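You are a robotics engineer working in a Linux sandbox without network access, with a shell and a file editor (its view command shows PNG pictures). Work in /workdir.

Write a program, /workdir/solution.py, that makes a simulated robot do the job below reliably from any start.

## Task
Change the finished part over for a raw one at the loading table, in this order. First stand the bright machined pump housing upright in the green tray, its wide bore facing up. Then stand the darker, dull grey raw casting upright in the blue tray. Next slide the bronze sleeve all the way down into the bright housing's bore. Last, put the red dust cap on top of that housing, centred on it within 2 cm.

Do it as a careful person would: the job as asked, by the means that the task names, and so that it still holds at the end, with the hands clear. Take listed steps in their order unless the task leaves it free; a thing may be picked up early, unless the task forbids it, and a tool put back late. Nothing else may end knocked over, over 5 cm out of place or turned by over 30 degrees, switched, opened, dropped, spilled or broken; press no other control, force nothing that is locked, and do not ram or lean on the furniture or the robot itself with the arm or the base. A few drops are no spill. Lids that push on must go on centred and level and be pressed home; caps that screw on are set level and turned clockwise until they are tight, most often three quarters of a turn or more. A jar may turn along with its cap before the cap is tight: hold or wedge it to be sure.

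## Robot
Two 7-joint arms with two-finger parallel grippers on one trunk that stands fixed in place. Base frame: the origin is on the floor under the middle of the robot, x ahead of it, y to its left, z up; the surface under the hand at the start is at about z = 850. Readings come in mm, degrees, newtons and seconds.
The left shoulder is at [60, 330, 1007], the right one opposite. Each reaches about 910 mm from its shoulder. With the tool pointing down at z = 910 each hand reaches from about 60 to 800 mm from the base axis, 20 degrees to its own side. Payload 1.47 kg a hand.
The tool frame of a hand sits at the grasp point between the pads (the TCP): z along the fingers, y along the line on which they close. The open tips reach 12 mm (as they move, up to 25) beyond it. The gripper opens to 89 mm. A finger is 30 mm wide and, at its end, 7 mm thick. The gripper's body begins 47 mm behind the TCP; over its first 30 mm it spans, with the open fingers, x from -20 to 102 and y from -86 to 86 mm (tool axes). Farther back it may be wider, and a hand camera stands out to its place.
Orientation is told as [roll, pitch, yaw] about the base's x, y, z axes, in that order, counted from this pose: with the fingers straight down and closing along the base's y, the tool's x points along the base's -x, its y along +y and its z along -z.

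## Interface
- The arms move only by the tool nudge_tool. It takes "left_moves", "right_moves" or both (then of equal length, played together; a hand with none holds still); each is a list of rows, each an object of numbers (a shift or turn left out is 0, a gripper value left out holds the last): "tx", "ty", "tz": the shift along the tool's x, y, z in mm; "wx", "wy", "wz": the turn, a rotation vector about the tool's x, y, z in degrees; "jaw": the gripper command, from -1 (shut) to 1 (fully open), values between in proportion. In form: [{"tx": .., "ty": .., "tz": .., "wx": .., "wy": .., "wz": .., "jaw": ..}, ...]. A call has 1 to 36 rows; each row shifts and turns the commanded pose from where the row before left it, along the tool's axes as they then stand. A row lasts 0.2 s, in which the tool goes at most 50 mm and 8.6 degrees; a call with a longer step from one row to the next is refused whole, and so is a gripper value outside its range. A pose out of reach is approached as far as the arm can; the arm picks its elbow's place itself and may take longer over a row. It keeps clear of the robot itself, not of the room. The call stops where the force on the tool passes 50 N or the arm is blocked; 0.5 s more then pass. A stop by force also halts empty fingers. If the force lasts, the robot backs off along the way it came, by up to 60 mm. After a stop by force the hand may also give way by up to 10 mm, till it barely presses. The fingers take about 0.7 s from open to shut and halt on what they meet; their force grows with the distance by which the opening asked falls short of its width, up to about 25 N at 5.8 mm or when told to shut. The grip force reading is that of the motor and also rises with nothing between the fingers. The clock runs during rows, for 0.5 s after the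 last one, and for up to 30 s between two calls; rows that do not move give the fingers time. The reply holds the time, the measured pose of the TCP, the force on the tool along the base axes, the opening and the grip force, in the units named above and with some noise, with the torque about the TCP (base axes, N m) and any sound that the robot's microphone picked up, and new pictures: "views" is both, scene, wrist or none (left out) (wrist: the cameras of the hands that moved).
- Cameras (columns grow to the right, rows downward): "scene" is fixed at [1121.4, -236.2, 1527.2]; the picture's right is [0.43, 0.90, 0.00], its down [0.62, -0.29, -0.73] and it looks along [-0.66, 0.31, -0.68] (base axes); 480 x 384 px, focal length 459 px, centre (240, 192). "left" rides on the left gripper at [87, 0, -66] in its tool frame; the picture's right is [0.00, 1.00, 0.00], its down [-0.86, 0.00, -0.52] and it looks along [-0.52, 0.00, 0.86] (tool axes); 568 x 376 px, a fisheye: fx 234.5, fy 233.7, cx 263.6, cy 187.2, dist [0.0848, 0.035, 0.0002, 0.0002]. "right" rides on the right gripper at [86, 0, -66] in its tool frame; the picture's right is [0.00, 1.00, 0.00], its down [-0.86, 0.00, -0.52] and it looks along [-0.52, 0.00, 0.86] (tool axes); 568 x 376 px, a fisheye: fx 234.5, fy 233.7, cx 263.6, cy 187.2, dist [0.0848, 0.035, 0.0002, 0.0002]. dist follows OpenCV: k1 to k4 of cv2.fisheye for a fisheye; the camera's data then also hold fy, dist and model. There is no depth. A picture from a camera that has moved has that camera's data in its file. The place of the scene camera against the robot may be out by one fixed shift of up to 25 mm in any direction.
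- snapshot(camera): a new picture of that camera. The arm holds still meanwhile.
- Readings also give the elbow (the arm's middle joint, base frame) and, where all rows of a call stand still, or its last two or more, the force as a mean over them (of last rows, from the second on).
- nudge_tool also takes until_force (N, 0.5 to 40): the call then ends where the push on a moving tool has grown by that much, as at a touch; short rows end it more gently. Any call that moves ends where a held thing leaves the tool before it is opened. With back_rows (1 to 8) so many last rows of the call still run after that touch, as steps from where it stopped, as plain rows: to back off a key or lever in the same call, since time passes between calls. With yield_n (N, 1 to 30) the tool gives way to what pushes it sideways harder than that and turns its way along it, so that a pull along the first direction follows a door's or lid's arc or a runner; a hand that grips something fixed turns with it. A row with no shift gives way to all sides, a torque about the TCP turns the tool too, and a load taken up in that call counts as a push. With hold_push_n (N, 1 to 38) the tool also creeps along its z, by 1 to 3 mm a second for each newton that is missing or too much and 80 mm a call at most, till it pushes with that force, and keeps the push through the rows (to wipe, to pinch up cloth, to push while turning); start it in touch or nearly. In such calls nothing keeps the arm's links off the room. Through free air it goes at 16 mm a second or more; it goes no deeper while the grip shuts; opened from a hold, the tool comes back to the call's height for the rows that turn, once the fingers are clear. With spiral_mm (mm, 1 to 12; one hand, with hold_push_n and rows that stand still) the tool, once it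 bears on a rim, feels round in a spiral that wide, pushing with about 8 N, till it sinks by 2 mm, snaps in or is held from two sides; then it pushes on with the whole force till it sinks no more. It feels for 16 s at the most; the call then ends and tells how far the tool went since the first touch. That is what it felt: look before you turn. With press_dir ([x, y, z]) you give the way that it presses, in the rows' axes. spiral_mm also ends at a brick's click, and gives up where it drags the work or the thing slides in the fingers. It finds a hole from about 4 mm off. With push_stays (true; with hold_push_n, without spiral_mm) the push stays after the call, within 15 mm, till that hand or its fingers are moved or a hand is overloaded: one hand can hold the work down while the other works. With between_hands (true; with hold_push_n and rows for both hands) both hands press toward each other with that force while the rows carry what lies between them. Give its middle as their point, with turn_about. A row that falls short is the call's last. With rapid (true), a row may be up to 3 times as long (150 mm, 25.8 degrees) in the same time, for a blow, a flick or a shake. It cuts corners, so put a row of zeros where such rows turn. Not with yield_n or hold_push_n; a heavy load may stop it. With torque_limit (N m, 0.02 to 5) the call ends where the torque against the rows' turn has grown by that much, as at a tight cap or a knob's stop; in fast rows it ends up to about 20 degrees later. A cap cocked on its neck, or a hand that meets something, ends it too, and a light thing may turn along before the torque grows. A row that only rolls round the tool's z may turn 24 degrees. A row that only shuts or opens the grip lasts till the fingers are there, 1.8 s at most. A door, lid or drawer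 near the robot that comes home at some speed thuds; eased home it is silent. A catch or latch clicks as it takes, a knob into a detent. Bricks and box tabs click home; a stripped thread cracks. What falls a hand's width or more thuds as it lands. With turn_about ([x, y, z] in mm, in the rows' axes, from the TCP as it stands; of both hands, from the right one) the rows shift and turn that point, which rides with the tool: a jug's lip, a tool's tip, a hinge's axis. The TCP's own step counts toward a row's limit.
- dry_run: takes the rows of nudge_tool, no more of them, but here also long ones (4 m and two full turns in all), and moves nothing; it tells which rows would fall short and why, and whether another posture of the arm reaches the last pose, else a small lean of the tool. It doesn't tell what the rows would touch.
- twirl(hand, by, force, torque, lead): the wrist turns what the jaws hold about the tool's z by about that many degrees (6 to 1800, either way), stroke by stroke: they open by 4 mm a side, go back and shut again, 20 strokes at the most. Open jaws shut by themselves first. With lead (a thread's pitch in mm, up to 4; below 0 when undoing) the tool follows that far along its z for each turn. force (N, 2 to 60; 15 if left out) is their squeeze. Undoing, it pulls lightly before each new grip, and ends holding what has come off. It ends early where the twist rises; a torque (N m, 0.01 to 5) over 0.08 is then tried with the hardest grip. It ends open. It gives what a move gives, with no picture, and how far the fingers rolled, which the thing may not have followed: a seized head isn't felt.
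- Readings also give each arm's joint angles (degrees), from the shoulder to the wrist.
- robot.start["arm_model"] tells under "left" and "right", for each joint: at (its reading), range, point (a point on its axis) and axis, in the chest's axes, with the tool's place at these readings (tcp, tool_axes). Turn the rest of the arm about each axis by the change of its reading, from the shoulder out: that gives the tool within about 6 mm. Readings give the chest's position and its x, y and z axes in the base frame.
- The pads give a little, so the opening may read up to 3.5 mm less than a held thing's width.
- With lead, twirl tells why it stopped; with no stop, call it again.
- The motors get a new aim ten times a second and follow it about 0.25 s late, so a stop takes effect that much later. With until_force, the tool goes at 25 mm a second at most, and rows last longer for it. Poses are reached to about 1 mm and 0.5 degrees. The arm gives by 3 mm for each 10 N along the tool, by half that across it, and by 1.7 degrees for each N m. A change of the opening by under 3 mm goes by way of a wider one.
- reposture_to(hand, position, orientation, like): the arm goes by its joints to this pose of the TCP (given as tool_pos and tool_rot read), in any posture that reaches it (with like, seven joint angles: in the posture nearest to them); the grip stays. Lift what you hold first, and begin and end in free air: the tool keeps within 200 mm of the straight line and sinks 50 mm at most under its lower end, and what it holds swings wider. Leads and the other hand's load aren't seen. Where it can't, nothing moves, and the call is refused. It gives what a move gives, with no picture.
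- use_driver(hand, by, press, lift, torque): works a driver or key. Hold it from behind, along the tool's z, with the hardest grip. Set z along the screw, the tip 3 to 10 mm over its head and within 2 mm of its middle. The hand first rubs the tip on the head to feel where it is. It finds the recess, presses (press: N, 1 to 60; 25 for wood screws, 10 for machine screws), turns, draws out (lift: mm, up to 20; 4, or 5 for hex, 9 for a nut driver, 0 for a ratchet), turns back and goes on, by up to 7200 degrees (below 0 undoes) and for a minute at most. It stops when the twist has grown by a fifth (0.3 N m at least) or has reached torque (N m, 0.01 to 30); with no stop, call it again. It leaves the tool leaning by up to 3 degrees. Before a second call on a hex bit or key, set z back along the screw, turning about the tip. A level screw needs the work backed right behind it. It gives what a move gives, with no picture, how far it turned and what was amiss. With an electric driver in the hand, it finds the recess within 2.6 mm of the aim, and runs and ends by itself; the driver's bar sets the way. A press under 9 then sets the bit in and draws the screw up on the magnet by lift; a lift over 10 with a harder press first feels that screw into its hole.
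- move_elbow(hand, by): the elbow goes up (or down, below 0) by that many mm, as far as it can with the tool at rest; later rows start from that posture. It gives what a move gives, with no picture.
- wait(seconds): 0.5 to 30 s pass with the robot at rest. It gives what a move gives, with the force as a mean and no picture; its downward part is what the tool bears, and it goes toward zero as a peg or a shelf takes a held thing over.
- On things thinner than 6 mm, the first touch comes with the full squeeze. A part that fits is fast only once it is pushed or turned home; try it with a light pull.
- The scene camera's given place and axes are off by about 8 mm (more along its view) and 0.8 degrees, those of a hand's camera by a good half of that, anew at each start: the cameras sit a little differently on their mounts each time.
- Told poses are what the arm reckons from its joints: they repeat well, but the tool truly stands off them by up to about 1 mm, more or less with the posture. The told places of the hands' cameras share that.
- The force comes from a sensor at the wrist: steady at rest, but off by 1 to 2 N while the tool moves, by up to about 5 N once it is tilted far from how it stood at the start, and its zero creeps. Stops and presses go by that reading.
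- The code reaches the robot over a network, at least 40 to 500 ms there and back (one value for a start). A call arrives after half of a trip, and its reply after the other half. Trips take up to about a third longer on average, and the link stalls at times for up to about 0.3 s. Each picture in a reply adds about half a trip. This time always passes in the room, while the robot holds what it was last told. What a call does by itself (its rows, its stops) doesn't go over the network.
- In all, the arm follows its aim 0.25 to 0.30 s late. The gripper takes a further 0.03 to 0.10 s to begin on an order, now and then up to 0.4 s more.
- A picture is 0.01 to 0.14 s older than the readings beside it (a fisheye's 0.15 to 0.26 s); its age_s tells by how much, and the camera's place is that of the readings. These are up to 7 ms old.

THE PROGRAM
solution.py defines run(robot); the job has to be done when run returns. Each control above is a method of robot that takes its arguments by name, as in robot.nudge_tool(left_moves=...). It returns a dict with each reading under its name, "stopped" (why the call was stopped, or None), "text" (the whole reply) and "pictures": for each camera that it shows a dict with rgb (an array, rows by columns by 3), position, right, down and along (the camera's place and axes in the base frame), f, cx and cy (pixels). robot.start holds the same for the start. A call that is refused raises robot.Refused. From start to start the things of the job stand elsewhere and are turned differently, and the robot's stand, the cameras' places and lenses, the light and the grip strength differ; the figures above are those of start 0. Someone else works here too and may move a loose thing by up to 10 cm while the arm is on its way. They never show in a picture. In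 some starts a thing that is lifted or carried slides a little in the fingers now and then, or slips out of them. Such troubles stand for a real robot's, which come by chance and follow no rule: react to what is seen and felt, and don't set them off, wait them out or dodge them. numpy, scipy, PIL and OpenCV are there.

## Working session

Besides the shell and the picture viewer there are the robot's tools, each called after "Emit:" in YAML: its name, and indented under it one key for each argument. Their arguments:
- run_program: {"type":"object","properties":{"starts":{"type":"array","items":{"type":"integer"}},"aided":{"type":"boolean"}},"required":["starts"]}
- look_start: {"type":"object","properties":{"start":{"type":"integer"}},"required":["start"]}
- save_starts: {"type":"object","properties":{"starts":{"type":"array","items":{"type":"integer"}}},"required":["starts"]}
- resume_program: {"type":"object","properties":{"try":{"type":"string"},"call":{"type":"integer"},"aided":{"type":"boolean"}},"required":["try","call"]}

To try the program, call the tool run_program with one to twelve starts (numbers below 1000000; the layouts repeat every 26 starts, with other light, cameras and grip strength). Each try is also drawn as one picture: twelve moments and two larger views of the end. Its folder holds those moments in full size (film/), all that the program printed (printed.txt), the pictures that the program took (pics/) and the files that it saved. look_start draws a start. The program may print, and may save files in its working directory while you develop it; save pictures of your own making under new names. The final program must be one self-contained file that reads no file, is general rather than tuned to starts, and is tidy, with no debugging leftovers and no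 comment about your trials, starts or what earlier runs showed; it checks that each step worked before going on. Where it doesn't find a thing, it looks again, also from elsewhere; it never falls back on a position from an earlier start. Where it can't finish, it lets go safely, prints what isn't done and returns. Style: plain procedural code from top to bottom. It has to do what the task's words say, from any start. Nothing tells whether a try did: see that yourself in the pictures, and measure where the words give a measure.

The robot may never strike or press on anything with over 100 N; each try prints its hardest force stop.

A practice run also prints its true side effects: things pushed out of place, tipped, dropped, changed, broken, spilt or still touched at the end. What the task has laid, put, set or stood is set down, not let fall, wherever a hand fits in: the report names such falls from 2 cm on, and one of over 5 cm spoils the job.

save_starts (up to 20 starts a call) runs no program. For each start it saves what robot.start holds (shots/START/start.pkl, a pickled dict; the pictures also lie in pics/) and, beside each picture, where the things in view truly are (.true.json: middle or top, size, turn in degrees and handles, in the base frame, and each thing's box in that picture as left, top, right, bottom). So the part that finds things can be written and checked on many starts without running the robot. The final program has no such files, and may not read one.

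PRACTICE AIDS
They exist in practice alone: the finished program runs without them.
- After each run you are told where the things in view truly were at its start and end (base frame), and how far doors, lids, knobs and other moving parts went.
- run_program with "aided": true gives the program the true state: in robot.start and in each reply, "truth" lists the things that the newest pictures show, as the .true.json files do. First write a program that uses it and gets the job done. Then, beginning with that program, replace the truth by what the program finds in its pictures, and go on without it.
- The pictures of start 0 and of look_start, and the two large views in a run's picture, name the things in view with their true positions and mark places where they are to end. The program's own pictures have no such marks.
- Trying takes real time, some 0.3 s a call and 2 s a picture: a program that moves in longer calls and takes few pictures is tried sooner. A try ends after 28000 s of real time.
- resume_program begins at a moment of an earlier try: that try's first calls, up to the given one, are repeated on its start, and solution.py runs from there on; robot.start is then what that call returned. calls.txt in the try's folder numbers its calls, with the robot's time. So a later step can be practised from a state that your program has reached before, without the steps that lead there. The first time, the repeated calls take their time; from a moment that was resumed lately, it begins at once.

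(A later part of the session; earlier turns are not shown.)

View /workdir/dev/m_scene_0.png

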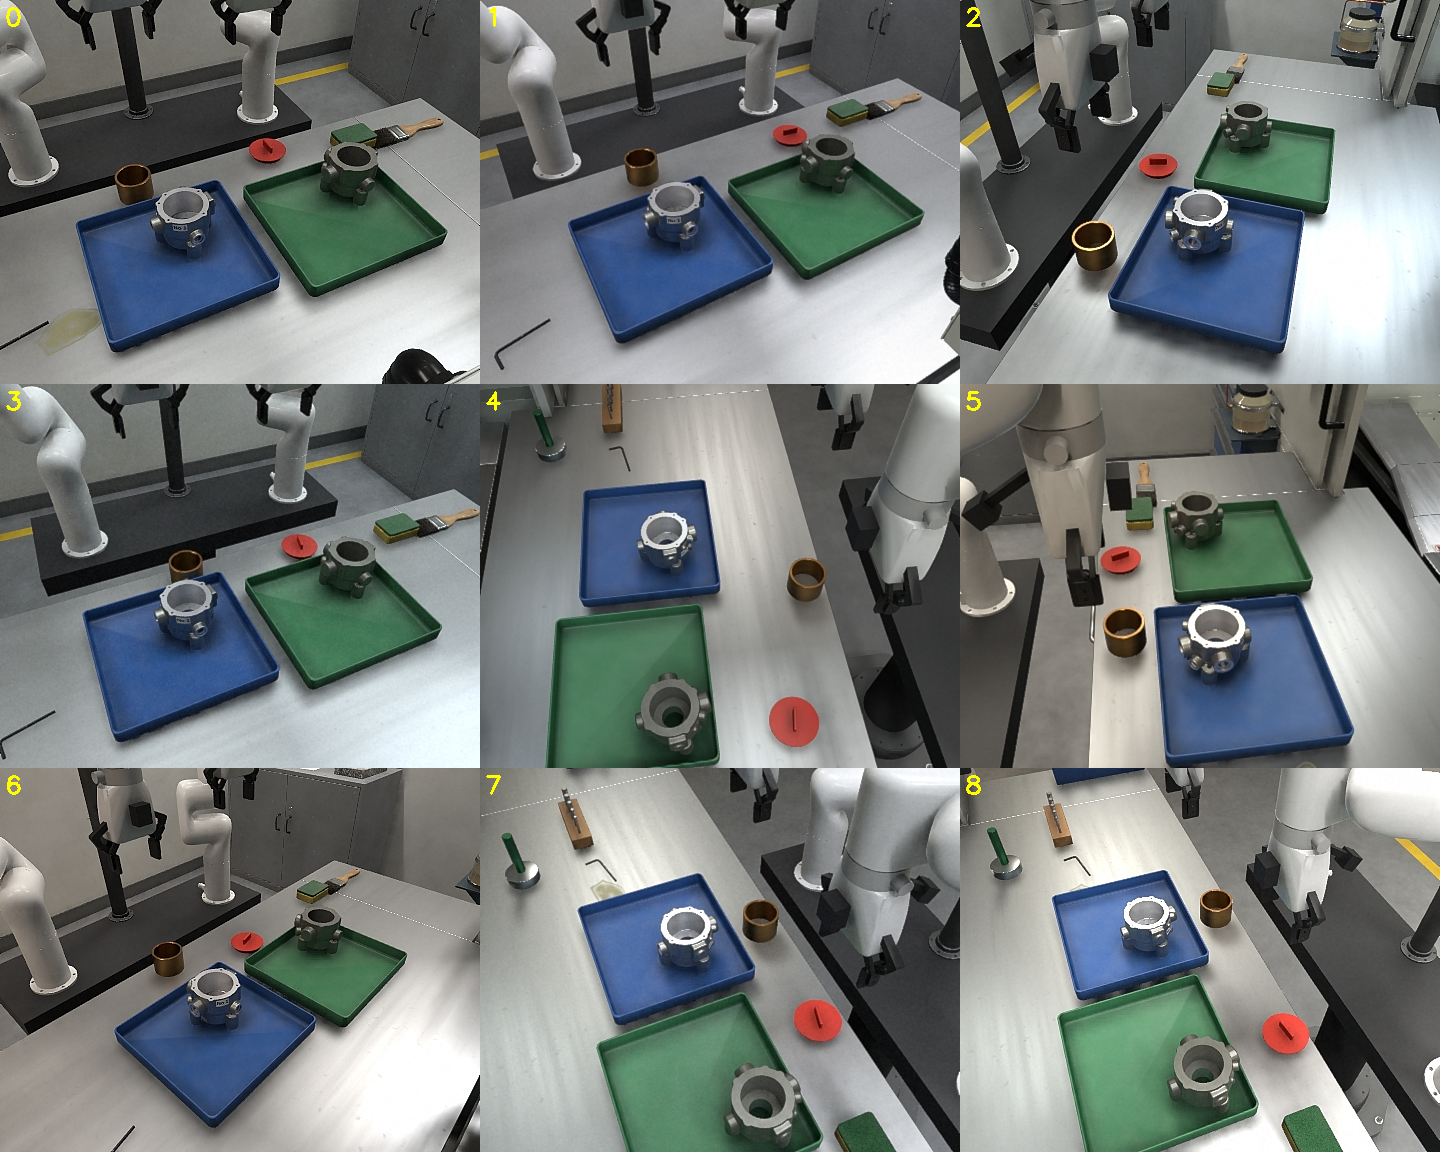

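View /workdir/dev/m_right_0.png

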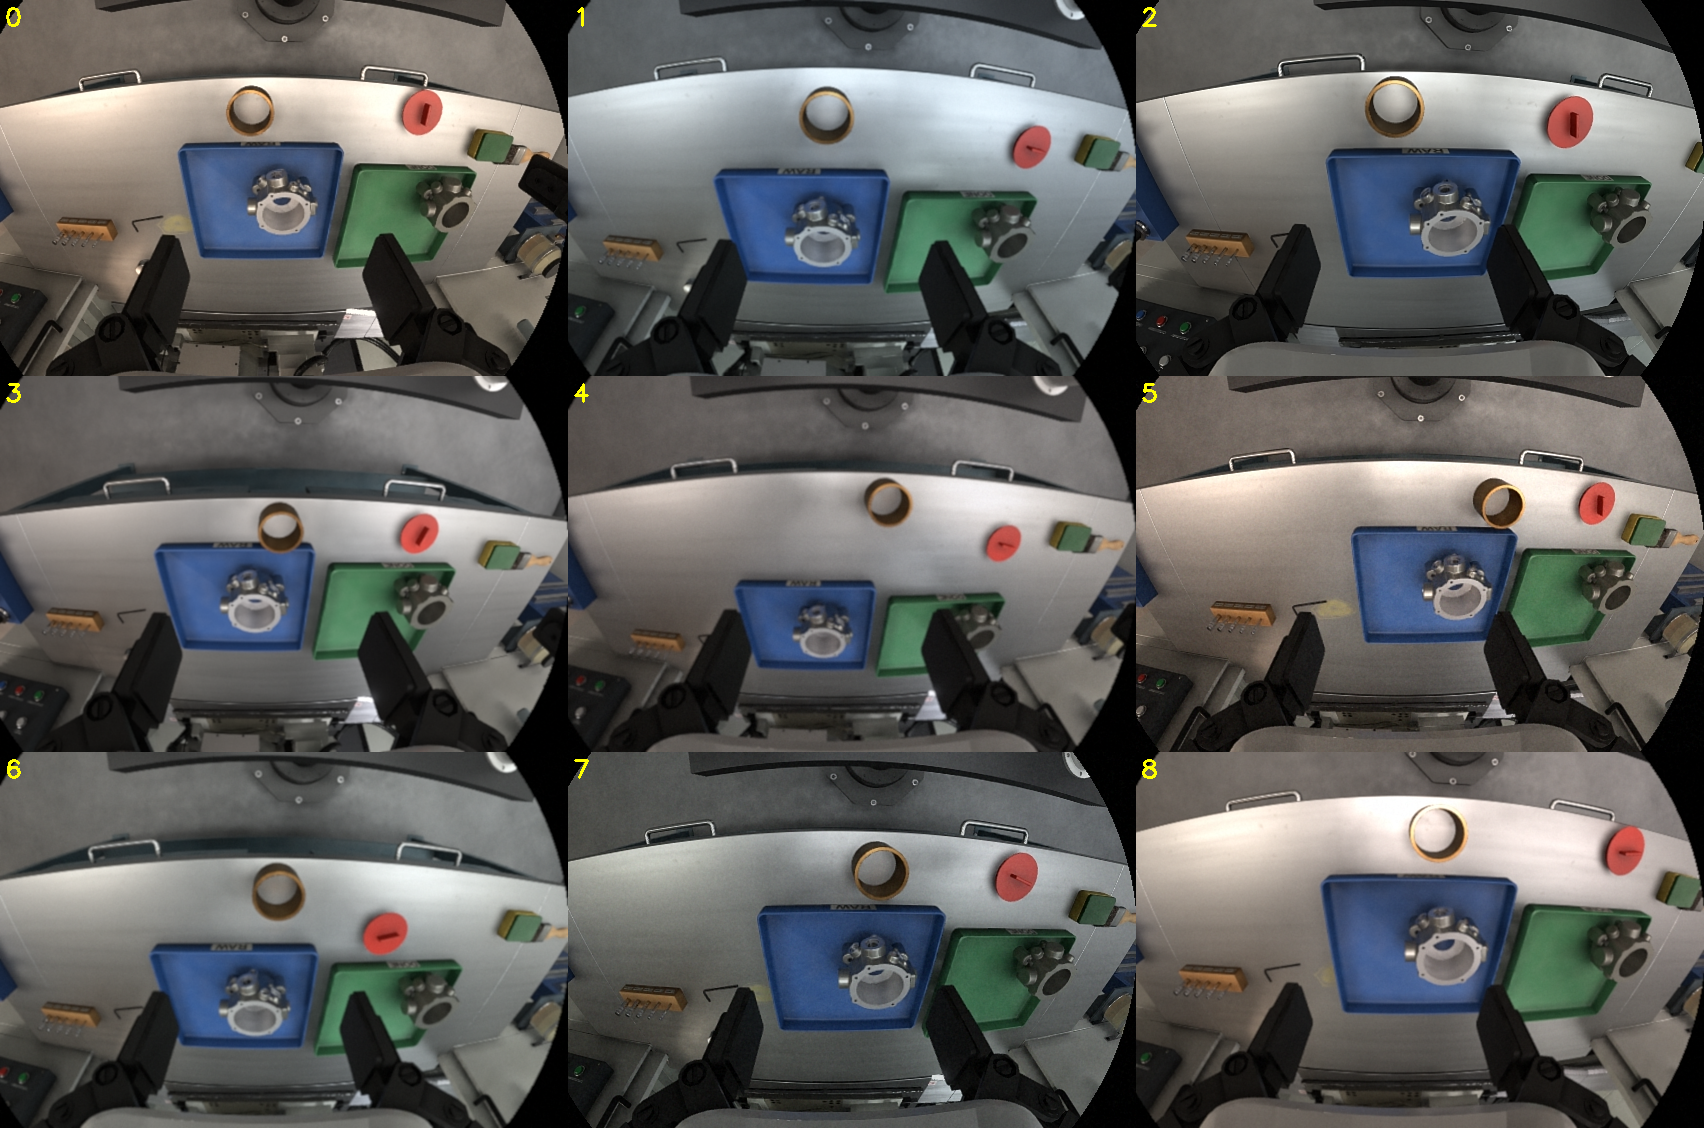

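View /workdir/dev/m_scene_1.png

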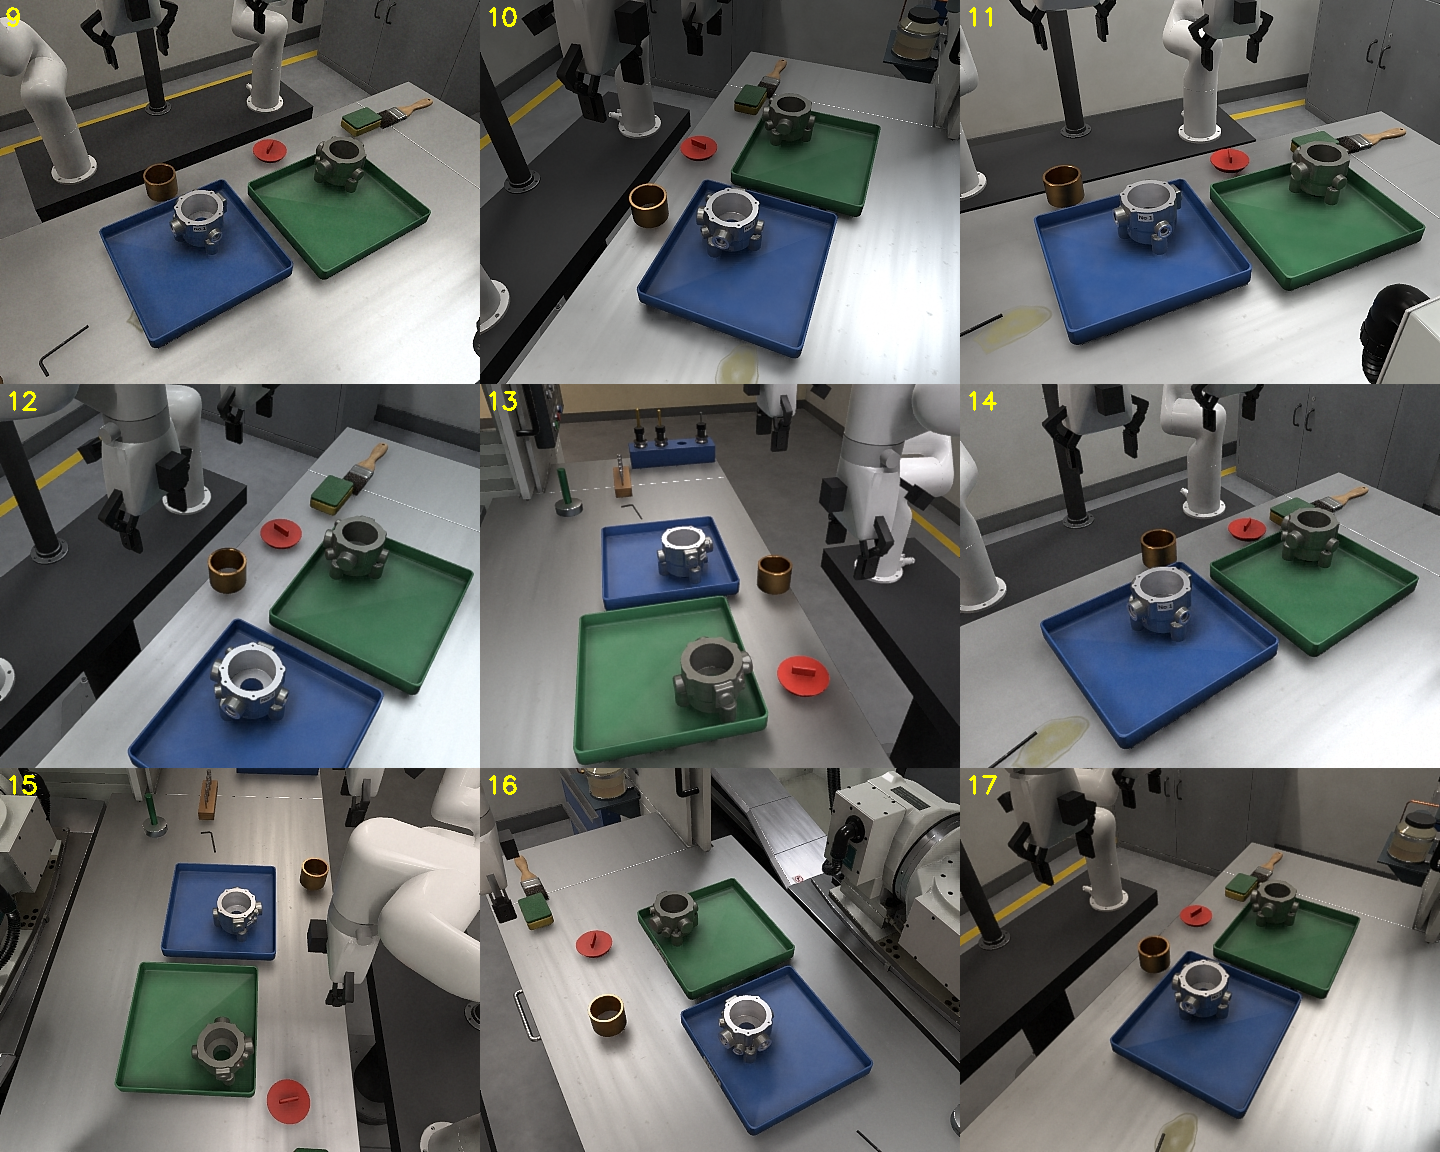

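View /workdir/dev/m_scene_2.png

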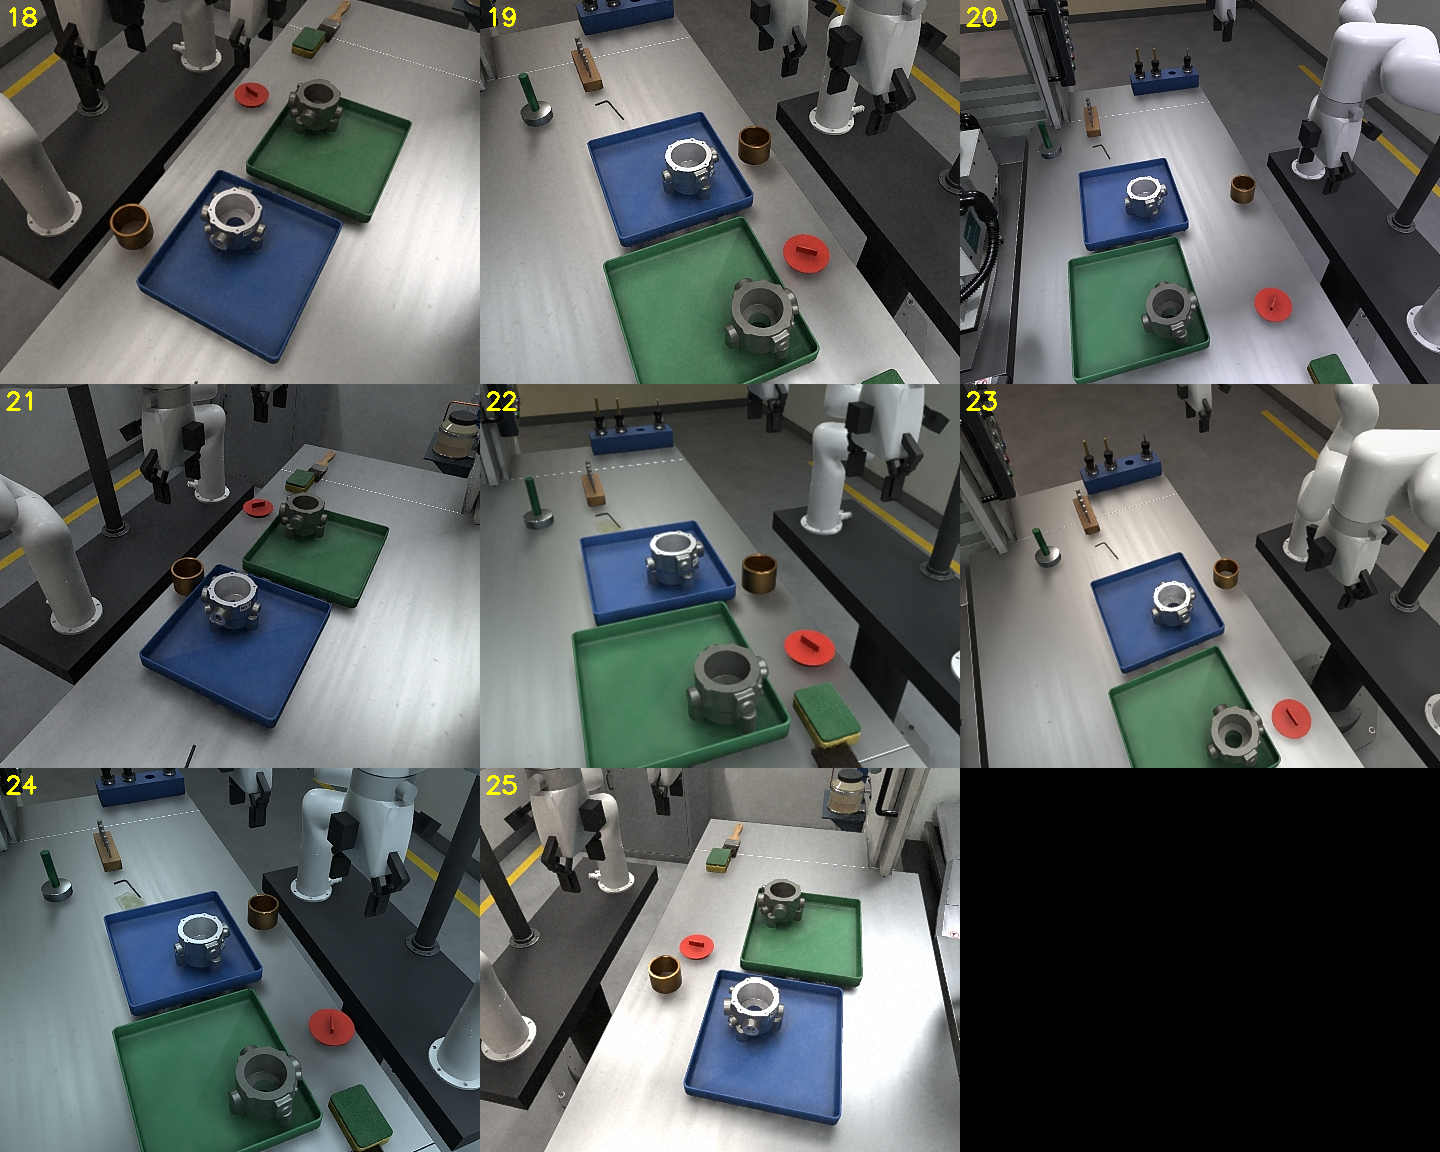

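```bash
cd /workdir; cat > dev/lib.py <<'E'
import numpy as np, cv2, pickle
from scipy.spatial.transform import Rotation as Rot
R0 = np.diag([-1.0, 1.0, -1.0])
S = {}
def tool_R(rpy):
    return Rot.from_euler('xyz', rpy, degrees=True).as_matrix() @ R0
def pose(hand):
    r = S['r']
    return np.array(r[hand + '_tool_pos'], float), tool_R(r[hand + '_tool_rot'])
def rows_to(p, R, q, Q, step=40.0, turn=8.0):
    rv = Rot.from_matrix(R.T @ Q).as_rotvec()
    n = int(max(1, np.ceil(np.linalg.norm(q - p) / step), np.ceil(np.degrees(np.linalg.norm(rv)) / turn)))
    rows = []
    for i in range(n):
        Ri = R @ Rot.from_rotvec(rv * i / n).as_matrix()
        t = Ri.T @ (q - p) / n
        w = np.degrees(rv) / n
        rows.append(dict(tx=t[0], ty=t[1], tz=t[2], wx=w[0], wy=w[1], wz=w[2]))
    return [{k: float(v) for k, v in r.items()} for r in rows]
def brief(hand, tag=''):
    r = S['r']
    print(tag, 't', r['clock'], hand, r[hand + '_tool_pos'], r[hand + '_tool_rot'], 'F', r[hand + '_contact_force'], 'M', r[hand + '_moment'], 'op', r[hand + '_opening'], r[hand + '_finger_force'], 'stop', r['stopped'], 'J', r[hand+'_joint angles'])
def nudge(robot, hand, rows, **kw):
    S['r'] = robot.nudge_tool(**{hand + '_moves': rows}, **kw)
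    return S['r']
def move(robot, hand, q, rpy, jaw=None, step=40.0, tag='', **kw):
    p, R = pose(hand)
    rows = rows_to(p, R, np.array(q, float), tool_R(rpy), step)
    if jaw is not None: rows[0]['jaw'] = jaw
    while rows:
        nudge(robot, hand, rows[:36], **kw); rows = rows[36:]
        if S['r']['stopped']: break
    brief(hand, tag + ' ->%s %s' % (np.round(q, 1), rpy))
    return S['r']
def snap(robot, cam, name):
    r = robot.snapshot(camera=cam)
    pickle.dump(r, open(name + '.pkl', 'wb'))
    return r
def thing(r, name):
    for t in r['truth']:
        if t['name'] == name: return t
E
cat dev/lib.py > solution.py; cat >> solution.py <<'E'
def run(robot):
    S['r'] = robot.start
    T = robot.start['truth']
    print(type(T), T)
    H = np.array([547.0, -70.0, 942.0]); C = np.array([557., 294., 942.]); Sl = np.array([381., -125., 904.]); K = np.array([376., 195., 882.])
    def look(hand, c, d, name, pitch=31.0, yaw=0.0):
        R = tool_R([0, pitch, yaw])
        cam = R @ np.array([86.0, 0, -66]); al = R @ np.array([-0.52, 0, 0.86])
        move(robot, hand, c - al * d - cam, [0, pitch, yaw], tag=name)
        robot.wait(seconds=0.5)
        r = snap(robot, hand, name)
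        return r
    r = look('right', H, 200, 'h200'); print(r.keys()); print(r['text'])
    look('right', H, 135, 'h135')
    look('right', H, 170, 'h170t', pitch=0)
    look('right', H, 170, 'h170t90', pitch=0, yaw=90)
    look('right', H, 170, 'h170tm90', pitch=0, yaw=-90)
    look('right', H - [0,0,20], 190, 'h170s', pitch=-25)
    look('right', Sl, 200, 's200')
    look('right', Sl, 140, 's140')
    look('right', Sl, 170, 's170t', pitch=0)
    move(robot, 'right', [380, -300, 1150], [0, 0, 0])
    look('left', C, 200, 'c200')
    look('left', C, 135, 'c135')
    look('left', C, 170, 'c170t', pitch=0)
    look('left', C, 170, 'c170tm90', pitch=0, yaw=-90)
    look('left', K, 140, 'k140')
    look('left', K, 150, 'k150t', pitch=0)
    look('left', K, 150, 'k150t90', pitch=0, yaw=-90)
E
```

```text
(no output)
```

Emit:
run_program:
  starts: [0]
  aided: true

```text
start 0: the program ran to its end; ended at 79 s after 49 calls; force stops 0; side effects: none; picture: runs/003_start0/film.png
truly, at the start (base frame, mm): machined pump housing middle [544.0, -71.0, 898.0], turned -90.0 degrees; green parts tray top [630.0, 225.0, 854.0], turned -90.0 degrees; raw casting middle [557.0, 294.0, 898.0], turned -90.0 degrees; blue parts tray top [587.0, -110.0, 854.0], turned -90.0 degrees; bronze sleeve middle [381.0, -125.0, 877.0], turned 87.0 degrees; No 1 housing's bore top [547.0, -70.0, 888.0], turned -96.0 degrees; dust cap middle [376.0, 195.0, 866.0], turned -178.0 degrees; sponge middle [430.0, 400.0, 866.0]; parts tray middle [587.0, -110.0, 867.0], turned -90.0 degrees; parts tray middle [630.0, 225.0, 867.0], turned -90.0 degrees; left table drawer middle [482.0, 190.0, 726.0], slid to 0.0 (shut 0.0, open 320.0)
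truly, at the end (base frame, mm): machined pump housing middle [544.0, -71.0, 898.0], turned -90.0 degrees; green parts tray top [630.0, 225.0, 854.0], turned -90.0 degrees; raw casting middle [557.0, 294.0, 898.0], turned -90.0 degrees; blue parts tray top [587.0, -110.0, 854.0], turned -90.0 degrees; bronze sleeve middle [381.0, -125.0, 877.0], turned 87.0 degrees; No 1 housing's bore top [547.0, -70.0, 888.0], turned -96.0 degrees; dust cap middle [376.0, 195.0, 866.0], turned -178.0 degrees; sponge middle [430.0, 400.0, 866.0]; left table drawer middle [482.0, 190.0, 726.0], slid to 0.0 (shut 0.0, open 320.0); parts tray middle [630.0, 225.0, 867.0], turned -90.0 degrees; chip brush middle [450.0, 550.0, 859.0], turned -90.0 degrees; parts tray middle [587.0, -110.0, 867.0], turned -90.0 degrees; hex key middle [650.0, -385.0, 852.0], turned -78.0 degrees
truly, parts that move: left table drawer slides from 0 (shut) to 320 (open) mm: 0 at the start, 0 to 0 on the way, 0 at the end; right table drawer slides from 0 (shut) to 320 (open) mm: 0 at the start, 0 to 0 on the way, 0 at the end
.2] M [0.0, -0.02, -0.02] op 88.9 0.1 stop None J [-29.1, 91.8, 125.2, 121.0, -100.8, 119.8, -98.4]
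s200 ->[ 420.2 -125.  1004.1] [0, 31.0, 0.0] t 31.9 right [420.4, -124.4, 1004.4] [0.2, 30.8, 0.0] F [-0.3, 0.3, -0.3] M [-0.05, -0.02, 0.02] op 88.9 0.0 stop None J [-22.7, 95.5, 128.8, 88.9, -57.1, 136.4, -90.2]
s140 ->[ 420.3 -125.   943.8] [0, 31.0, 0.0] t 35.5 right [420.1, -126.4, 942.6] [-0.3, 31.4, -0.3] F [-0.3, -0.1, -0.4] M [0.01, -0.01, 0.0] op 88.9 0.0 stop None J [-27.3, 101.1, 122.9, 95.7, -61.0, 132.4, -93.3]
s170t ->[ 378.6 -125.   984.2] [0, 0, 0.0] t 39.2 right [378.7, -124.3, 985.0] [0.0, -0.3, 0.1] F [-0.1, -0.3, -0.3] M [0.04, -0.02, 0.01] op 88.9 0.0 stop None J [-34.0, 97.2, 130.7, 124.1, -71.3, 127.3, -86.4]
 ->[ 380 -300 1150] [0, 0, 0] t 43.5 right [379.6, -301.3, 1150.3] [0.2, -0.1, 0.2] F [-0.2, 0.0, -0.2] M [-0.01, -0.03, 0.0] op 88.9 0.0 stop None J [-45.1, 83.5, 152.8, 102.9, -56.0, 146.6, -99.7]
c200 ->[ 596.2  294.  1042.1] [0, 31.0, 0.0] t 46.3 left [583.4, 287.8, 1046.7] [-0.3, 29.4, -0.4] F [-1.2, 0.4, -2.0] M [-0.06, 0.0, 0.04] op 88.9 0.1 stop None J [3.1, 52.5, 1.7, 24.1, 1.3, 132.7, -175.2]
c135 ->[596.3 294.  976.8] [0, 31.0, 0.0] t 50.3 left [596.1, 294.1, 977.5] [0.3, 31.0, 0.5] F [-1.1, 0.7, -2.2] M [-0.08, 0.03, 0.05] op 88.9 0.0 stop None J [2.3, 48.3, 1.8, 43.7, 0.6, 118.9, -175.6]
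c170t ->[ 554.6  294.  1022.2] [0, 0, 0.0] t 54.8 left [555.0, 294.0, 1022.1] [-0.1, -0.1, 0.0] F [0.1, -0.3, 0.1] M [0.04, 0.01, 0.0] op 88.9 0.1 stop None J [1.6, 3.4, 2.6, 103.8, -0.1, 72.7, -175.8]
c170tm90 ->[ 557.   296.4 1022.2] [0, 0, -90] t 62.6 left [554.7, 294.2, 1022.0] [-0.1, -0.2, -48.7] F [-0.2, -0.3, -0.4] M [0.04, -0.03, 0.0] op 88.9 0.0 stop None J [-41.2, 95.0, 136.5, 96.6, -90.2, 136.5, -175.5]
k140 ->[415.3 195.  921.8] [0, 31.0, 0.0] t 67.0 left [415.2, 195.2, 922.8] [0.3, 30.8, 0.5] F [-0.9, 0.7, -2.4] M [-0.09, 0.07, 0.06] op 88.9 0.1 stop None J [-42.2, 99.1, 116.8, 104.5, -57.9, 129.4, -100.3]
k150t ->[384. 195. 945.] [0, 0, 0.0] t 70.7 left [384.2, 195.7, 944.7] [0.0, 0.0, 0.2] F [-0.1, -0.2, 0.2] M [0.03, 0.0, 0.0] op 88.9 0.0 stop None J [-52.5, 99.8, 125.8, 133.8, -71.0, 122.3, -96.1]
k150t90 ->[376. 187. 945.] [0, 0, -90] t 76.9 left [373.7, 190.2, 958.7] [0.7, 0.2, -83.0] F [0.0, -0.1, 0.1] M [0.02, 0.0, 0.0] op 88.9 0.1 stop stopped in row 12 (left hand): the arm was blocked (forearm on something outside); the commanded pose is now the measured one J [-44.7, 105.4, 132.1, 133.2, -71.8, 131.0, -174.0]
```

```bash
cd /workdir/runs/003_start0; ls . pics | head -80; cut -c1-330 printed.txt | tail -n +2; cat calls.txt | head -20
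```

```text
.:
c135.pkl
c170t.pkl
c170tm90.pkl
c200.pkl
calls.txt
film
film.png
h135.pkl
h170s.pkl
h170t.pkl
h170t90.pkl
h170tm90.pkl
h200.pkl
k140.pkl
k150t.pkl
k150t90.pkl
pics
printed.txt
s140.pkl
s170t.pkl
s200.pkl
solution.py

pics:
000_left.json
000_left.png
000_right.json
000_right.png
000_scene.json
000_scene.png
003_right.json
003_right.png
007_right.json
007_right.png
011_right.json
011_right.png
015_right.json
015_right.png
019_right.json
019_right.png
023_right.json
023_right.png
027_right.json
027_right.png
030_right.json
030_right.png
034_right.json
034_right.png
039_left.json
039_left.png
043_left.json
043_left.png
046_left.json
046_left.png
050_left.json
050_left.png
054_left.json
054_left.png
057_left.json
057_left.png
061_left.json
061_left.png
h200 ->[ 586.2  -70.  1042.1] [0, 31.0, 0.0] t 2.2 right [539.2, -75.9, 1078.1] [0.1, 23.9, 0.2] F [-0.6, -0.6, 0.1] M [0.07, -0.07, -0.03] op 88.9 0.1 stop None J [24.4, 49.4, -6.5, 23.8, 16.2, 128.8, -153.3]
dict_keys(['stopped', 'text', 'taken', 'truth', 'pictures'])
taken
h135 ->[586.3 -70.  976.8] [0, 31.0, 0.0] t 5.3 right [543.3, -76.0, 1065.7] [0.2, 24.8, 0.2] F [-0.4, -0.2, -0.3] M [0.01, -0.05, -0.01] op 88.9 0.0 stop None J [23.6, 52.3, -5.4, 20.8, 16.1, 129.5, -153.0]
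h170t ->[ 544.6  -70.  1022.2] [0, 0, 0.0] t 9.1 right [544.9, -70.3, 1022.3] [-0.2, 0.2, -0.2] F [-0.2, 0.2, -0.3] M [-0.03, -0.04, 0.0] op 88.9 0.0 stop None J [36.6, 14.7, -9.8, 89.5, 2.5, 76.3, -153.3]
h170t90 ->[ 547.   -72.4 1022.2] [0, 0, 90] t 14.6 right [545.7, -70.0, 1021.9] [-0.5, -0.1, 64.4] F [-0.2, 0.1, -0.3] M [-0.01, -0.05, 0.0] op 88.9 0.1 stop None J [-15.2, 86.6, 128.2, 84.1, -91.1, 128.3, -175.0]
h170tm90 ->[ 547.   -67.6 1022.2] [0, 0, -90] t 22.2 right [547.4, -69.1, 1022.3] [-0.2, -0.1, -89.8] F [-0.5, -0.3, -0.6] M [0.04, -0.08, 0.0] op 88.9 0.1 stop None J [-14.2, 86.9, 128.9, 82.7, -91.8, 129.1, -21.2]
h170s ->[ 494.2  -70.  1004.9] [0, -25, 0.0] t 27.5 right [493.9, -69.9, 1005.3] [0.4, -25.0, -0.2] F [0.0, 0.1, -0.2] M [0.0, -0.02, -0.02] op 88.9 0.1 stop None J [-29.1, 91.8, 125.2, 121.0, -100.8, 119.8, -98.4]
s200 ->[ 420.2 -125.  1004.1] [0, 31.0, 0.0] t 31.9 right [420.4, -124.4, 1004.4] [0.2, 30.8, 0.0] F [-0.3, 0.3, -0.3] M [-0.05, -0.02, 0.02] op 88.9 0.0 stop None J [-22.7, 95.5, 128.8, 88.9, -57.1, 136.4, -90.2]
s140 ->[ 420.3 -125.   943.8] [0, 31.0, 0.0] t 35.5 right [420.1, -126.4, 942.6] [-0.3, 31.4, -0.3] F [-0.3, -0.1, -0.4] M [0.01, -0.01, 0.0] op 88.9 0.0 stop None J [-27.3, 101.1, 122.9, 95.7, -61.0, 132.4, -93.3]
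s170t ->[ 378.6 -125.   984.2] [0, 0, 0.0] t 39.2 right [378.7, -124.3, 985.0] [0.0, -0.3, 0.1] F [-0.1, -0.3, -0.3] M [0.04, -0.02, 0.01] op 88.9 0.0 stop None J [-34.0, 97.2, 130.7, 124.1, -71.3, 127.3, -86.4]
 ->[ 380 -300 1150] [0, 0, 0] t 43.5 right [379.6, -301.3, 1150.3] [0.2, -0.1, 0.2] F [-0.2, 0.0, -0.2] M [-0.01, -0.03, 0.0] op 88.9 0.0 stop None J [-45.1, 83.5, 152.8, 102.9, -56.0, 146.6, -99.7]
c200 ->[ 596.2  294.  1042.1] [0, 31.0, 0.0] t 46.3 left [583.4, 287.8, 1046.7] [-0.3, 29.4, -0.4] F [-1.2, 0.4, -2.0] M [-0.06, 0.0, 0.04] op 88.9 0.1 stop None J [3.1, 52.5, 1.7, 24.1, 1.3, 132.7, -175.2]
c135 ->[596.3 294.  976.8] [0, 31.0, 0.0] t 50.3 left [596.1, 294.1, 977.5] [0.3, 31.0, 0.5] F [-1.1, 0.7, -2.2] M [-0.08, 0.03, 0.05] op 88.9 0.0 stop None J [2.3, 48.3, 1.8, 43.7, 0.6, 118.9, -175.6]
c170t ->[ 554.6  294.  1022.2] [0, 0, 0.0] t 54.8 left [555.0, 294.0, 1022.1] [-0.1, -0.1, 0.0] F [0.1, -0.3, 0.1] M [0.04, 0.01, 0.0] op 88.9 0.1 stop None J [1.6, 3.4, 2.6, 103.8, -0.1, 72.7, -175.8]
c170tm90 ->[ 557.   296.4 1022.2] [0, 0, -90] t 62.6 left [554.7, 294.2, 1022.0] [-0.1, -0.2, -48.7] F [-0.2, -0.3, -0.4] M [0.04, -0.03, 0.0] op 88.9 0.0 stop None J [-41.2, 95.0, 136.5, 96.6, -90.2, 136.5, -175.5]
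k140 ->[415.3 195.  921.8] [0, 31.0, 0.0] t 67.0 left [415.2, 195.2, 922.8] [0.3, 30.8, 0.5] F [-0.9, 0.7, -2.4] M [-0.09, 0.07, 0.06] op 88.9 0.1 stop None J [-42.2, 99.1, 116.8, 104.5, -57.9, 129.4, -100.3]
k150t ->[384. 195. 945.] [0, 0, 0.0] t 70.7 left [384.2, 195.7, 944.7] [0.0, 0.0, 0.2] F [-0.1, -0.2, 0.2] M [0.03, 0.0, 0.0] op 88.9 0.0 stop None J [-52.5, 99.8, 125.8, 133.8, -71.0, 122.3, -96.1]
k150t90 ->[376. 187. 945.] [0, 0, -90] t 76.9 left [373.7, 190.2, 958.7] [0.7, 0.2, -83.0] F [0.0, -0.1, 0.1] M [0.02, 0.0, 0.0] op 88.9 0.1 stop stopped in row 12 (left hand): the arm was blocked (forearm on something outside); the commanded pose is now the measured one J [-44.7, 105.4, 132.1, 133.2, -71.8, 131.0, -174.0]
1 2.2 s nudge_tool
2 3.5 s wait
3 3.9 s snapshot
4 5.3 s nudge_tool
5 6.7 s wait
6 7.1 s snapshot
7 9.1 s nudge_tool
8 10.5 s wait
9 10.8 s snapshot
10 14.6 s nudge_tool
11 15.9 s wait
12 16.3 s snapshot
13 22.2 s nudge_tool
14 23.6 s wait
15 24.0 s snapshot
16 27.5 s nudge_tool
17 28.9 s wait
18 29.2 s snapshot
19 31.9 s nudge_tool
20 33.4 s wait
```

View /workdir/runs/003_start0/film.png

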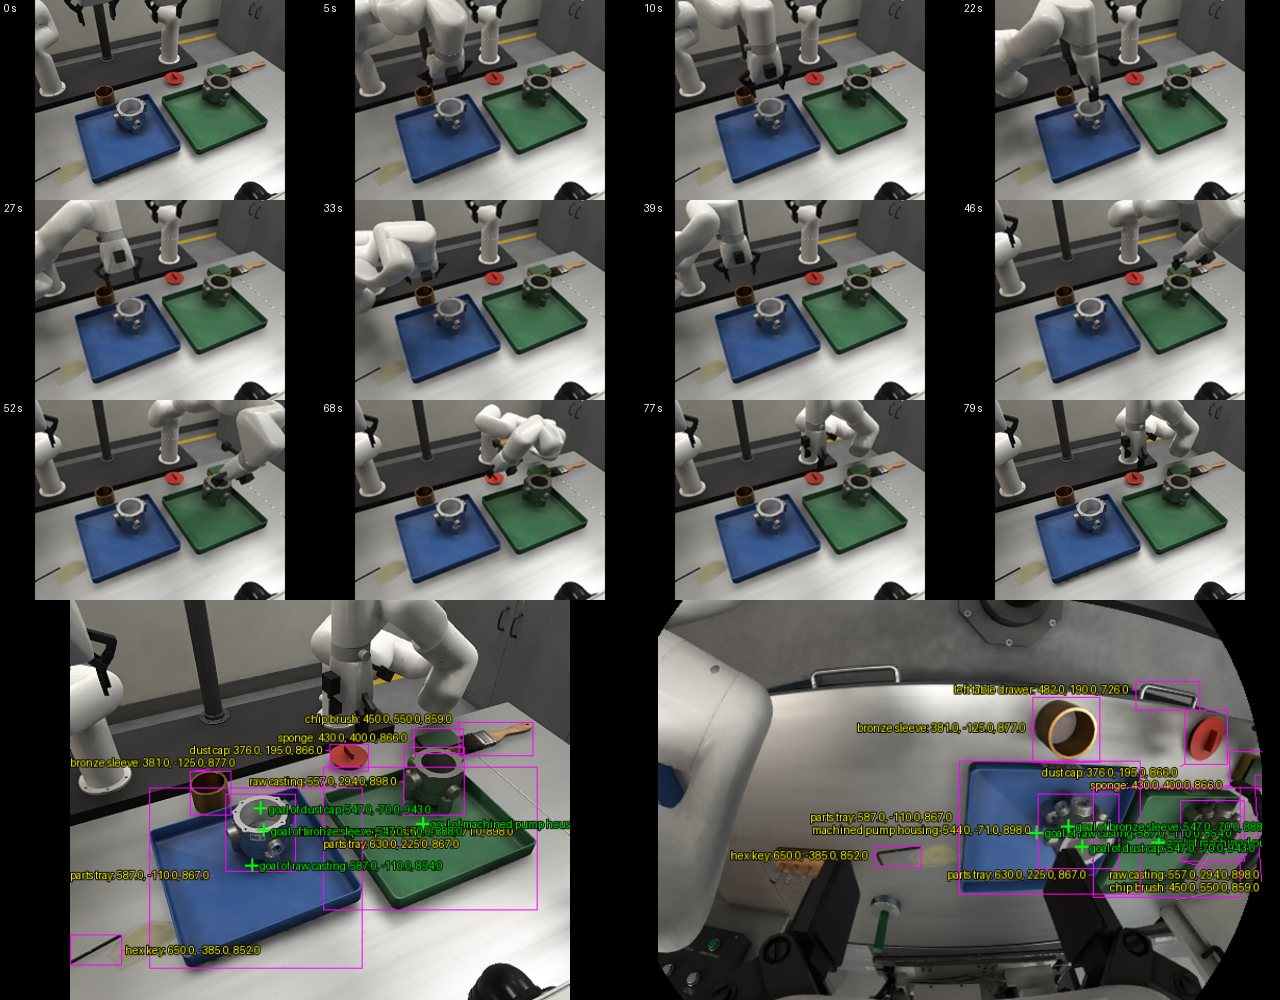

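```bash
cd /workdir; cat > dev/mk.py <<'E'
import sys,pickle,cv2,numpy as np
out,cols,scale=sys.argv[1],int(sys.argv[2]),float(sys.argv[3])
ims=[]
for f in sys.argv[4:]:
    if f.endswith('.pkl'):
        r=pickle.load(open(f,'rb')); im=list(r['pictures'].values())[0]['rgb'][:,:,::-1].copy()
    else: im=cv2.imread(f)
    im=cv2.resize(im,None,fx=scale,fy=scale,interpolation=cv2.INTER_CUBIC if scale>1 else cv2.INTER_AREA)
    cv2.putText(im,f.split('/')[-1],(5,18),0,0.5,(0,255,255),1)
    ims.append(im)
H=max(i.shape[0] for i in ims);W=max(i.shape[1] for i in ims)
ims=[np.pad(i,((0,H-i.shape[0]),(0,W-i.shape[1]),(0,0))) for i in ims]
while len(ims)%cols: ims.append(ims[0]*0)
cv2.imwrite(out,np.vstack([np.hstack(ims[i:i+cols]) for i in range(0,len(ims),cols)]))
E
cd runs/003_start0; python3 ../../dev/mk.py ../../dev/a.png 3 1 h135.pkl h170t.pkl h170t90.pkl h170tm90.pkl h170s.pkl s140.pkl s170t.pkl c135.pkl c170t.pkl k140.pkl k150t.pkl k150t90.pkl
```

```text
(no output)
```

View /workdir/dev/a.png

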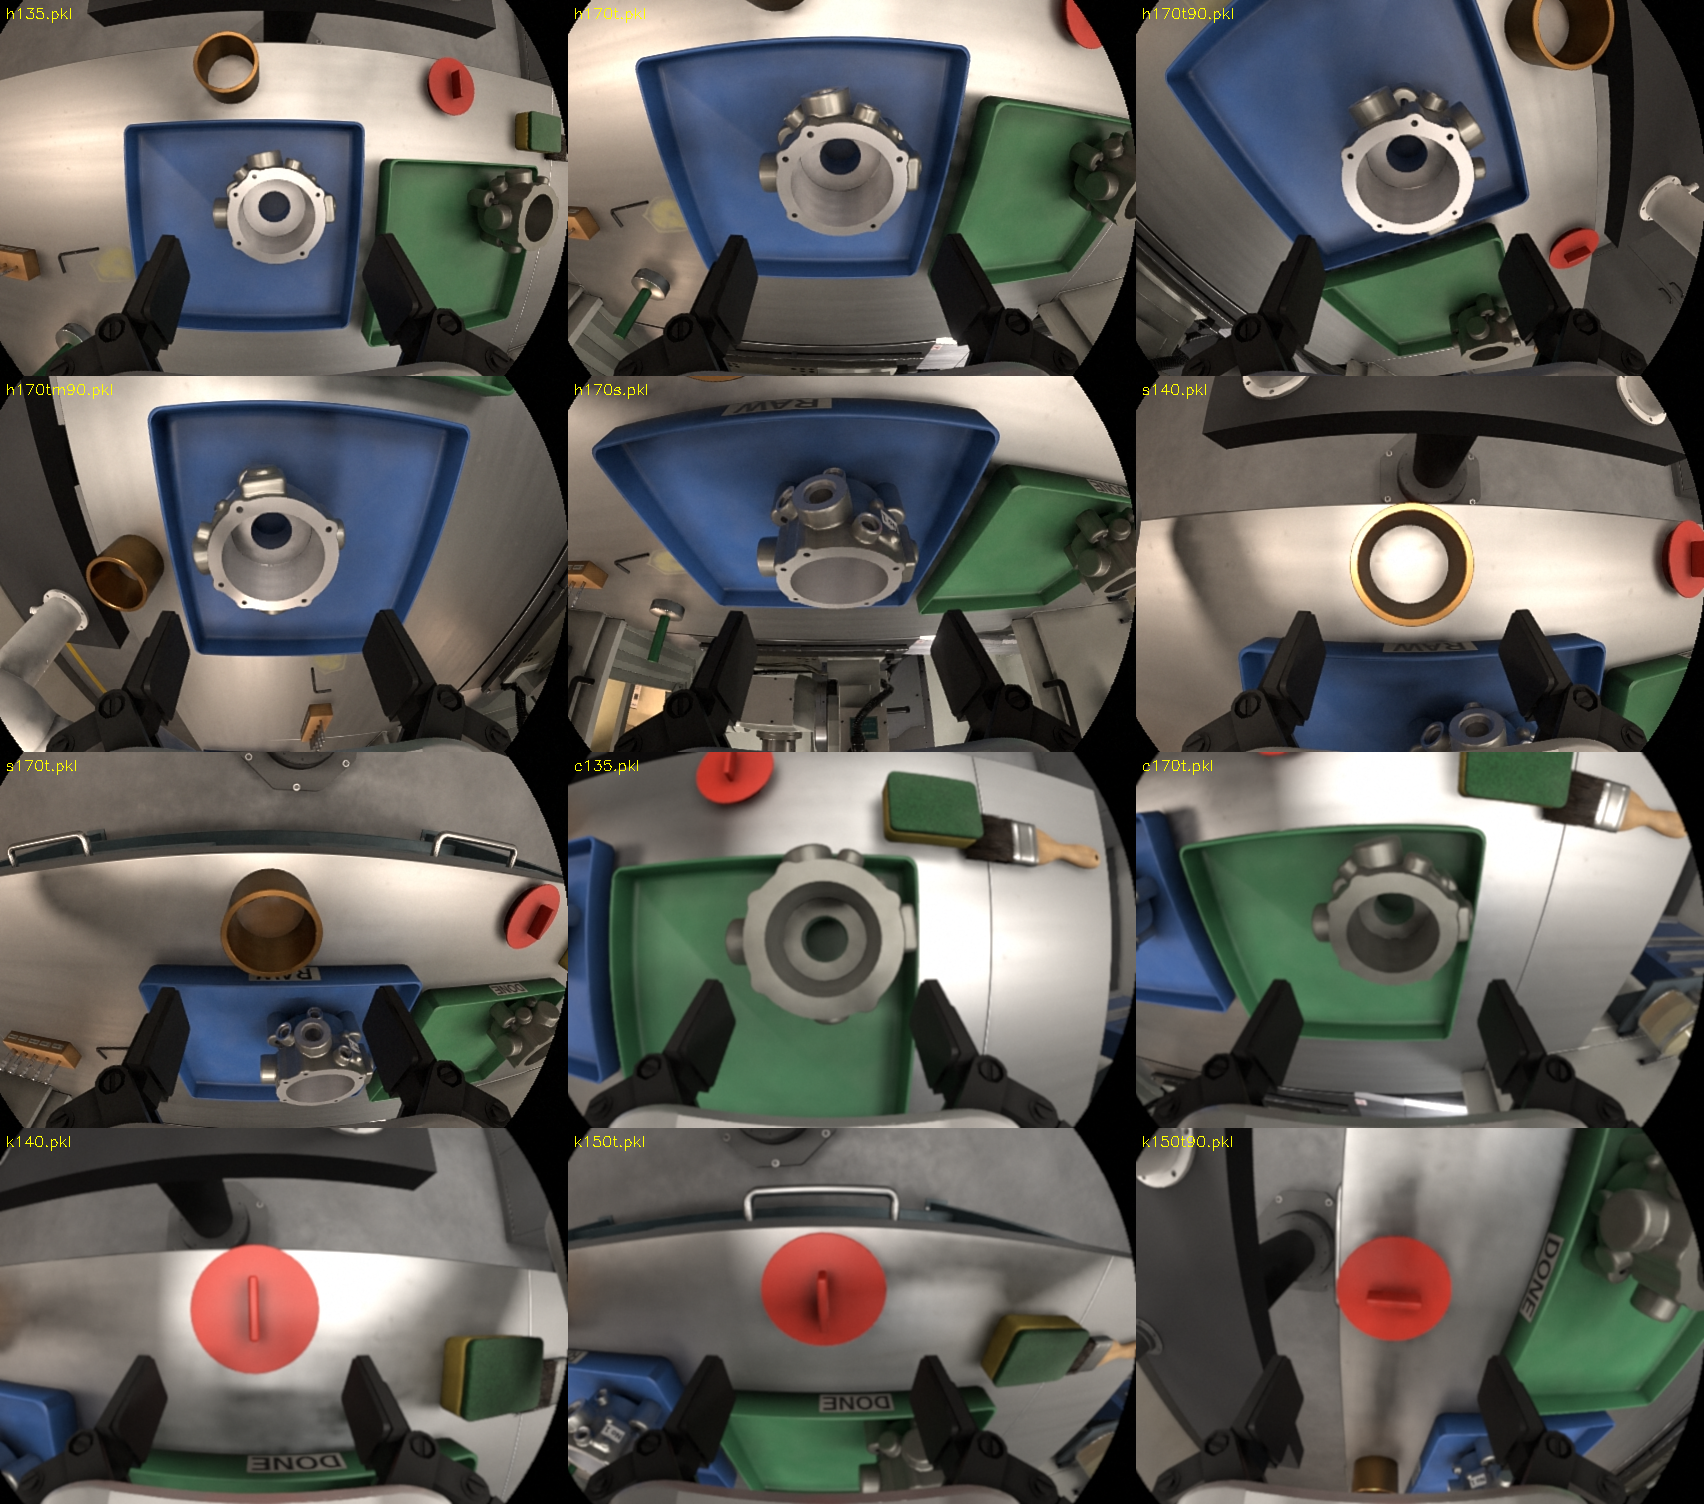

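```bash
cd /workdir; cat > dev/cam.py <<'E'
import numpy as np, cv2, pickle
def project(pic, P):
    P = np.asarray(P, float)
    d = P - pic['position']
    x, y, z = d @ pic['right'], d @ pic['down'], d @ pic['along']
    if 'dist' in pic:
        r = np.hypot(x, y) + 1e-9
        t = np.arctan2(r, z); k = pic['dist']; t2 = t * t
        s = t * (1 + t2 * (k[0] + t2 * (k[1] + t2 * (k[2] + t2 * k[3])))) / r
        return np.stack([pic['cx'] + pic['f'] * x * s, pic['cy'] + pic['fy'] * y * s], -1)
    return np.stack([pic['cx'] + pic['f'] * x / z, pic['cy'] + pic['f'] * y / z], -1)
def rect(pic, c, half, res):
    g = np.arange(-half, half + 1e-6, res)
    X, Y = np.meshgrid(c[0] - g, c[1] - g, indexing='ij')   # up = +x, left = +y
    uv = project(pic, np.stack([X, Y, np.full_like(X, c[2])], -1)).astype(np.float32)
    return cv2.remap(pic['rgb'], uv[..., 0], uv[..., 1], cv2.INTER_CUBIC)
def load(f):
    r = pickle.load(open(f, 'rb')); return list(r['pictures'].values())[0]
def grid(im, half, res, radii=()):
    im = im[:, :, ::-1].copy(); c = int(half / res)
    for k in range(-int(half // 10), int(half // 10) + 1):
        for l in range(-int(half // 10), int(half // 10) + 1):
            cv2.circle(im, (c + int(k * 10 / res), c + int(l * 10 / res)), 1, (0, 255, 255) if k and l else (0, 0, 255), -1)
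    for r in radii: cv2.circle(im, (c, c), int(r / res), (255, 0, 255), 1)
    return im
E
cat > dev/t1.py <<'E'
from cam import *
D='../runs/003_start0/'
L=[('h170t',(547,-70,942)),('h170tm90',(547,-70,942)),('h170t90',(547,-70,942)),('c135',(560,295,942)),('c170t',(560,295,942)),('s140',(381,-125,904)),('k140',(376,195,862)),('k150t',(376,195,862)),('k150t90',(376,195,882))]
ims=[grid(rect(load(D+n+'.pkl'),c,70,0.28),70,0.28) for n,c in L]
cv2.imwrite('a.png',np.vstack([np.hstack(ims[i:i+3]) for i in range(0,9,3)]))
E
cd dev; python3 t1.py
```

```text
(no output)
```

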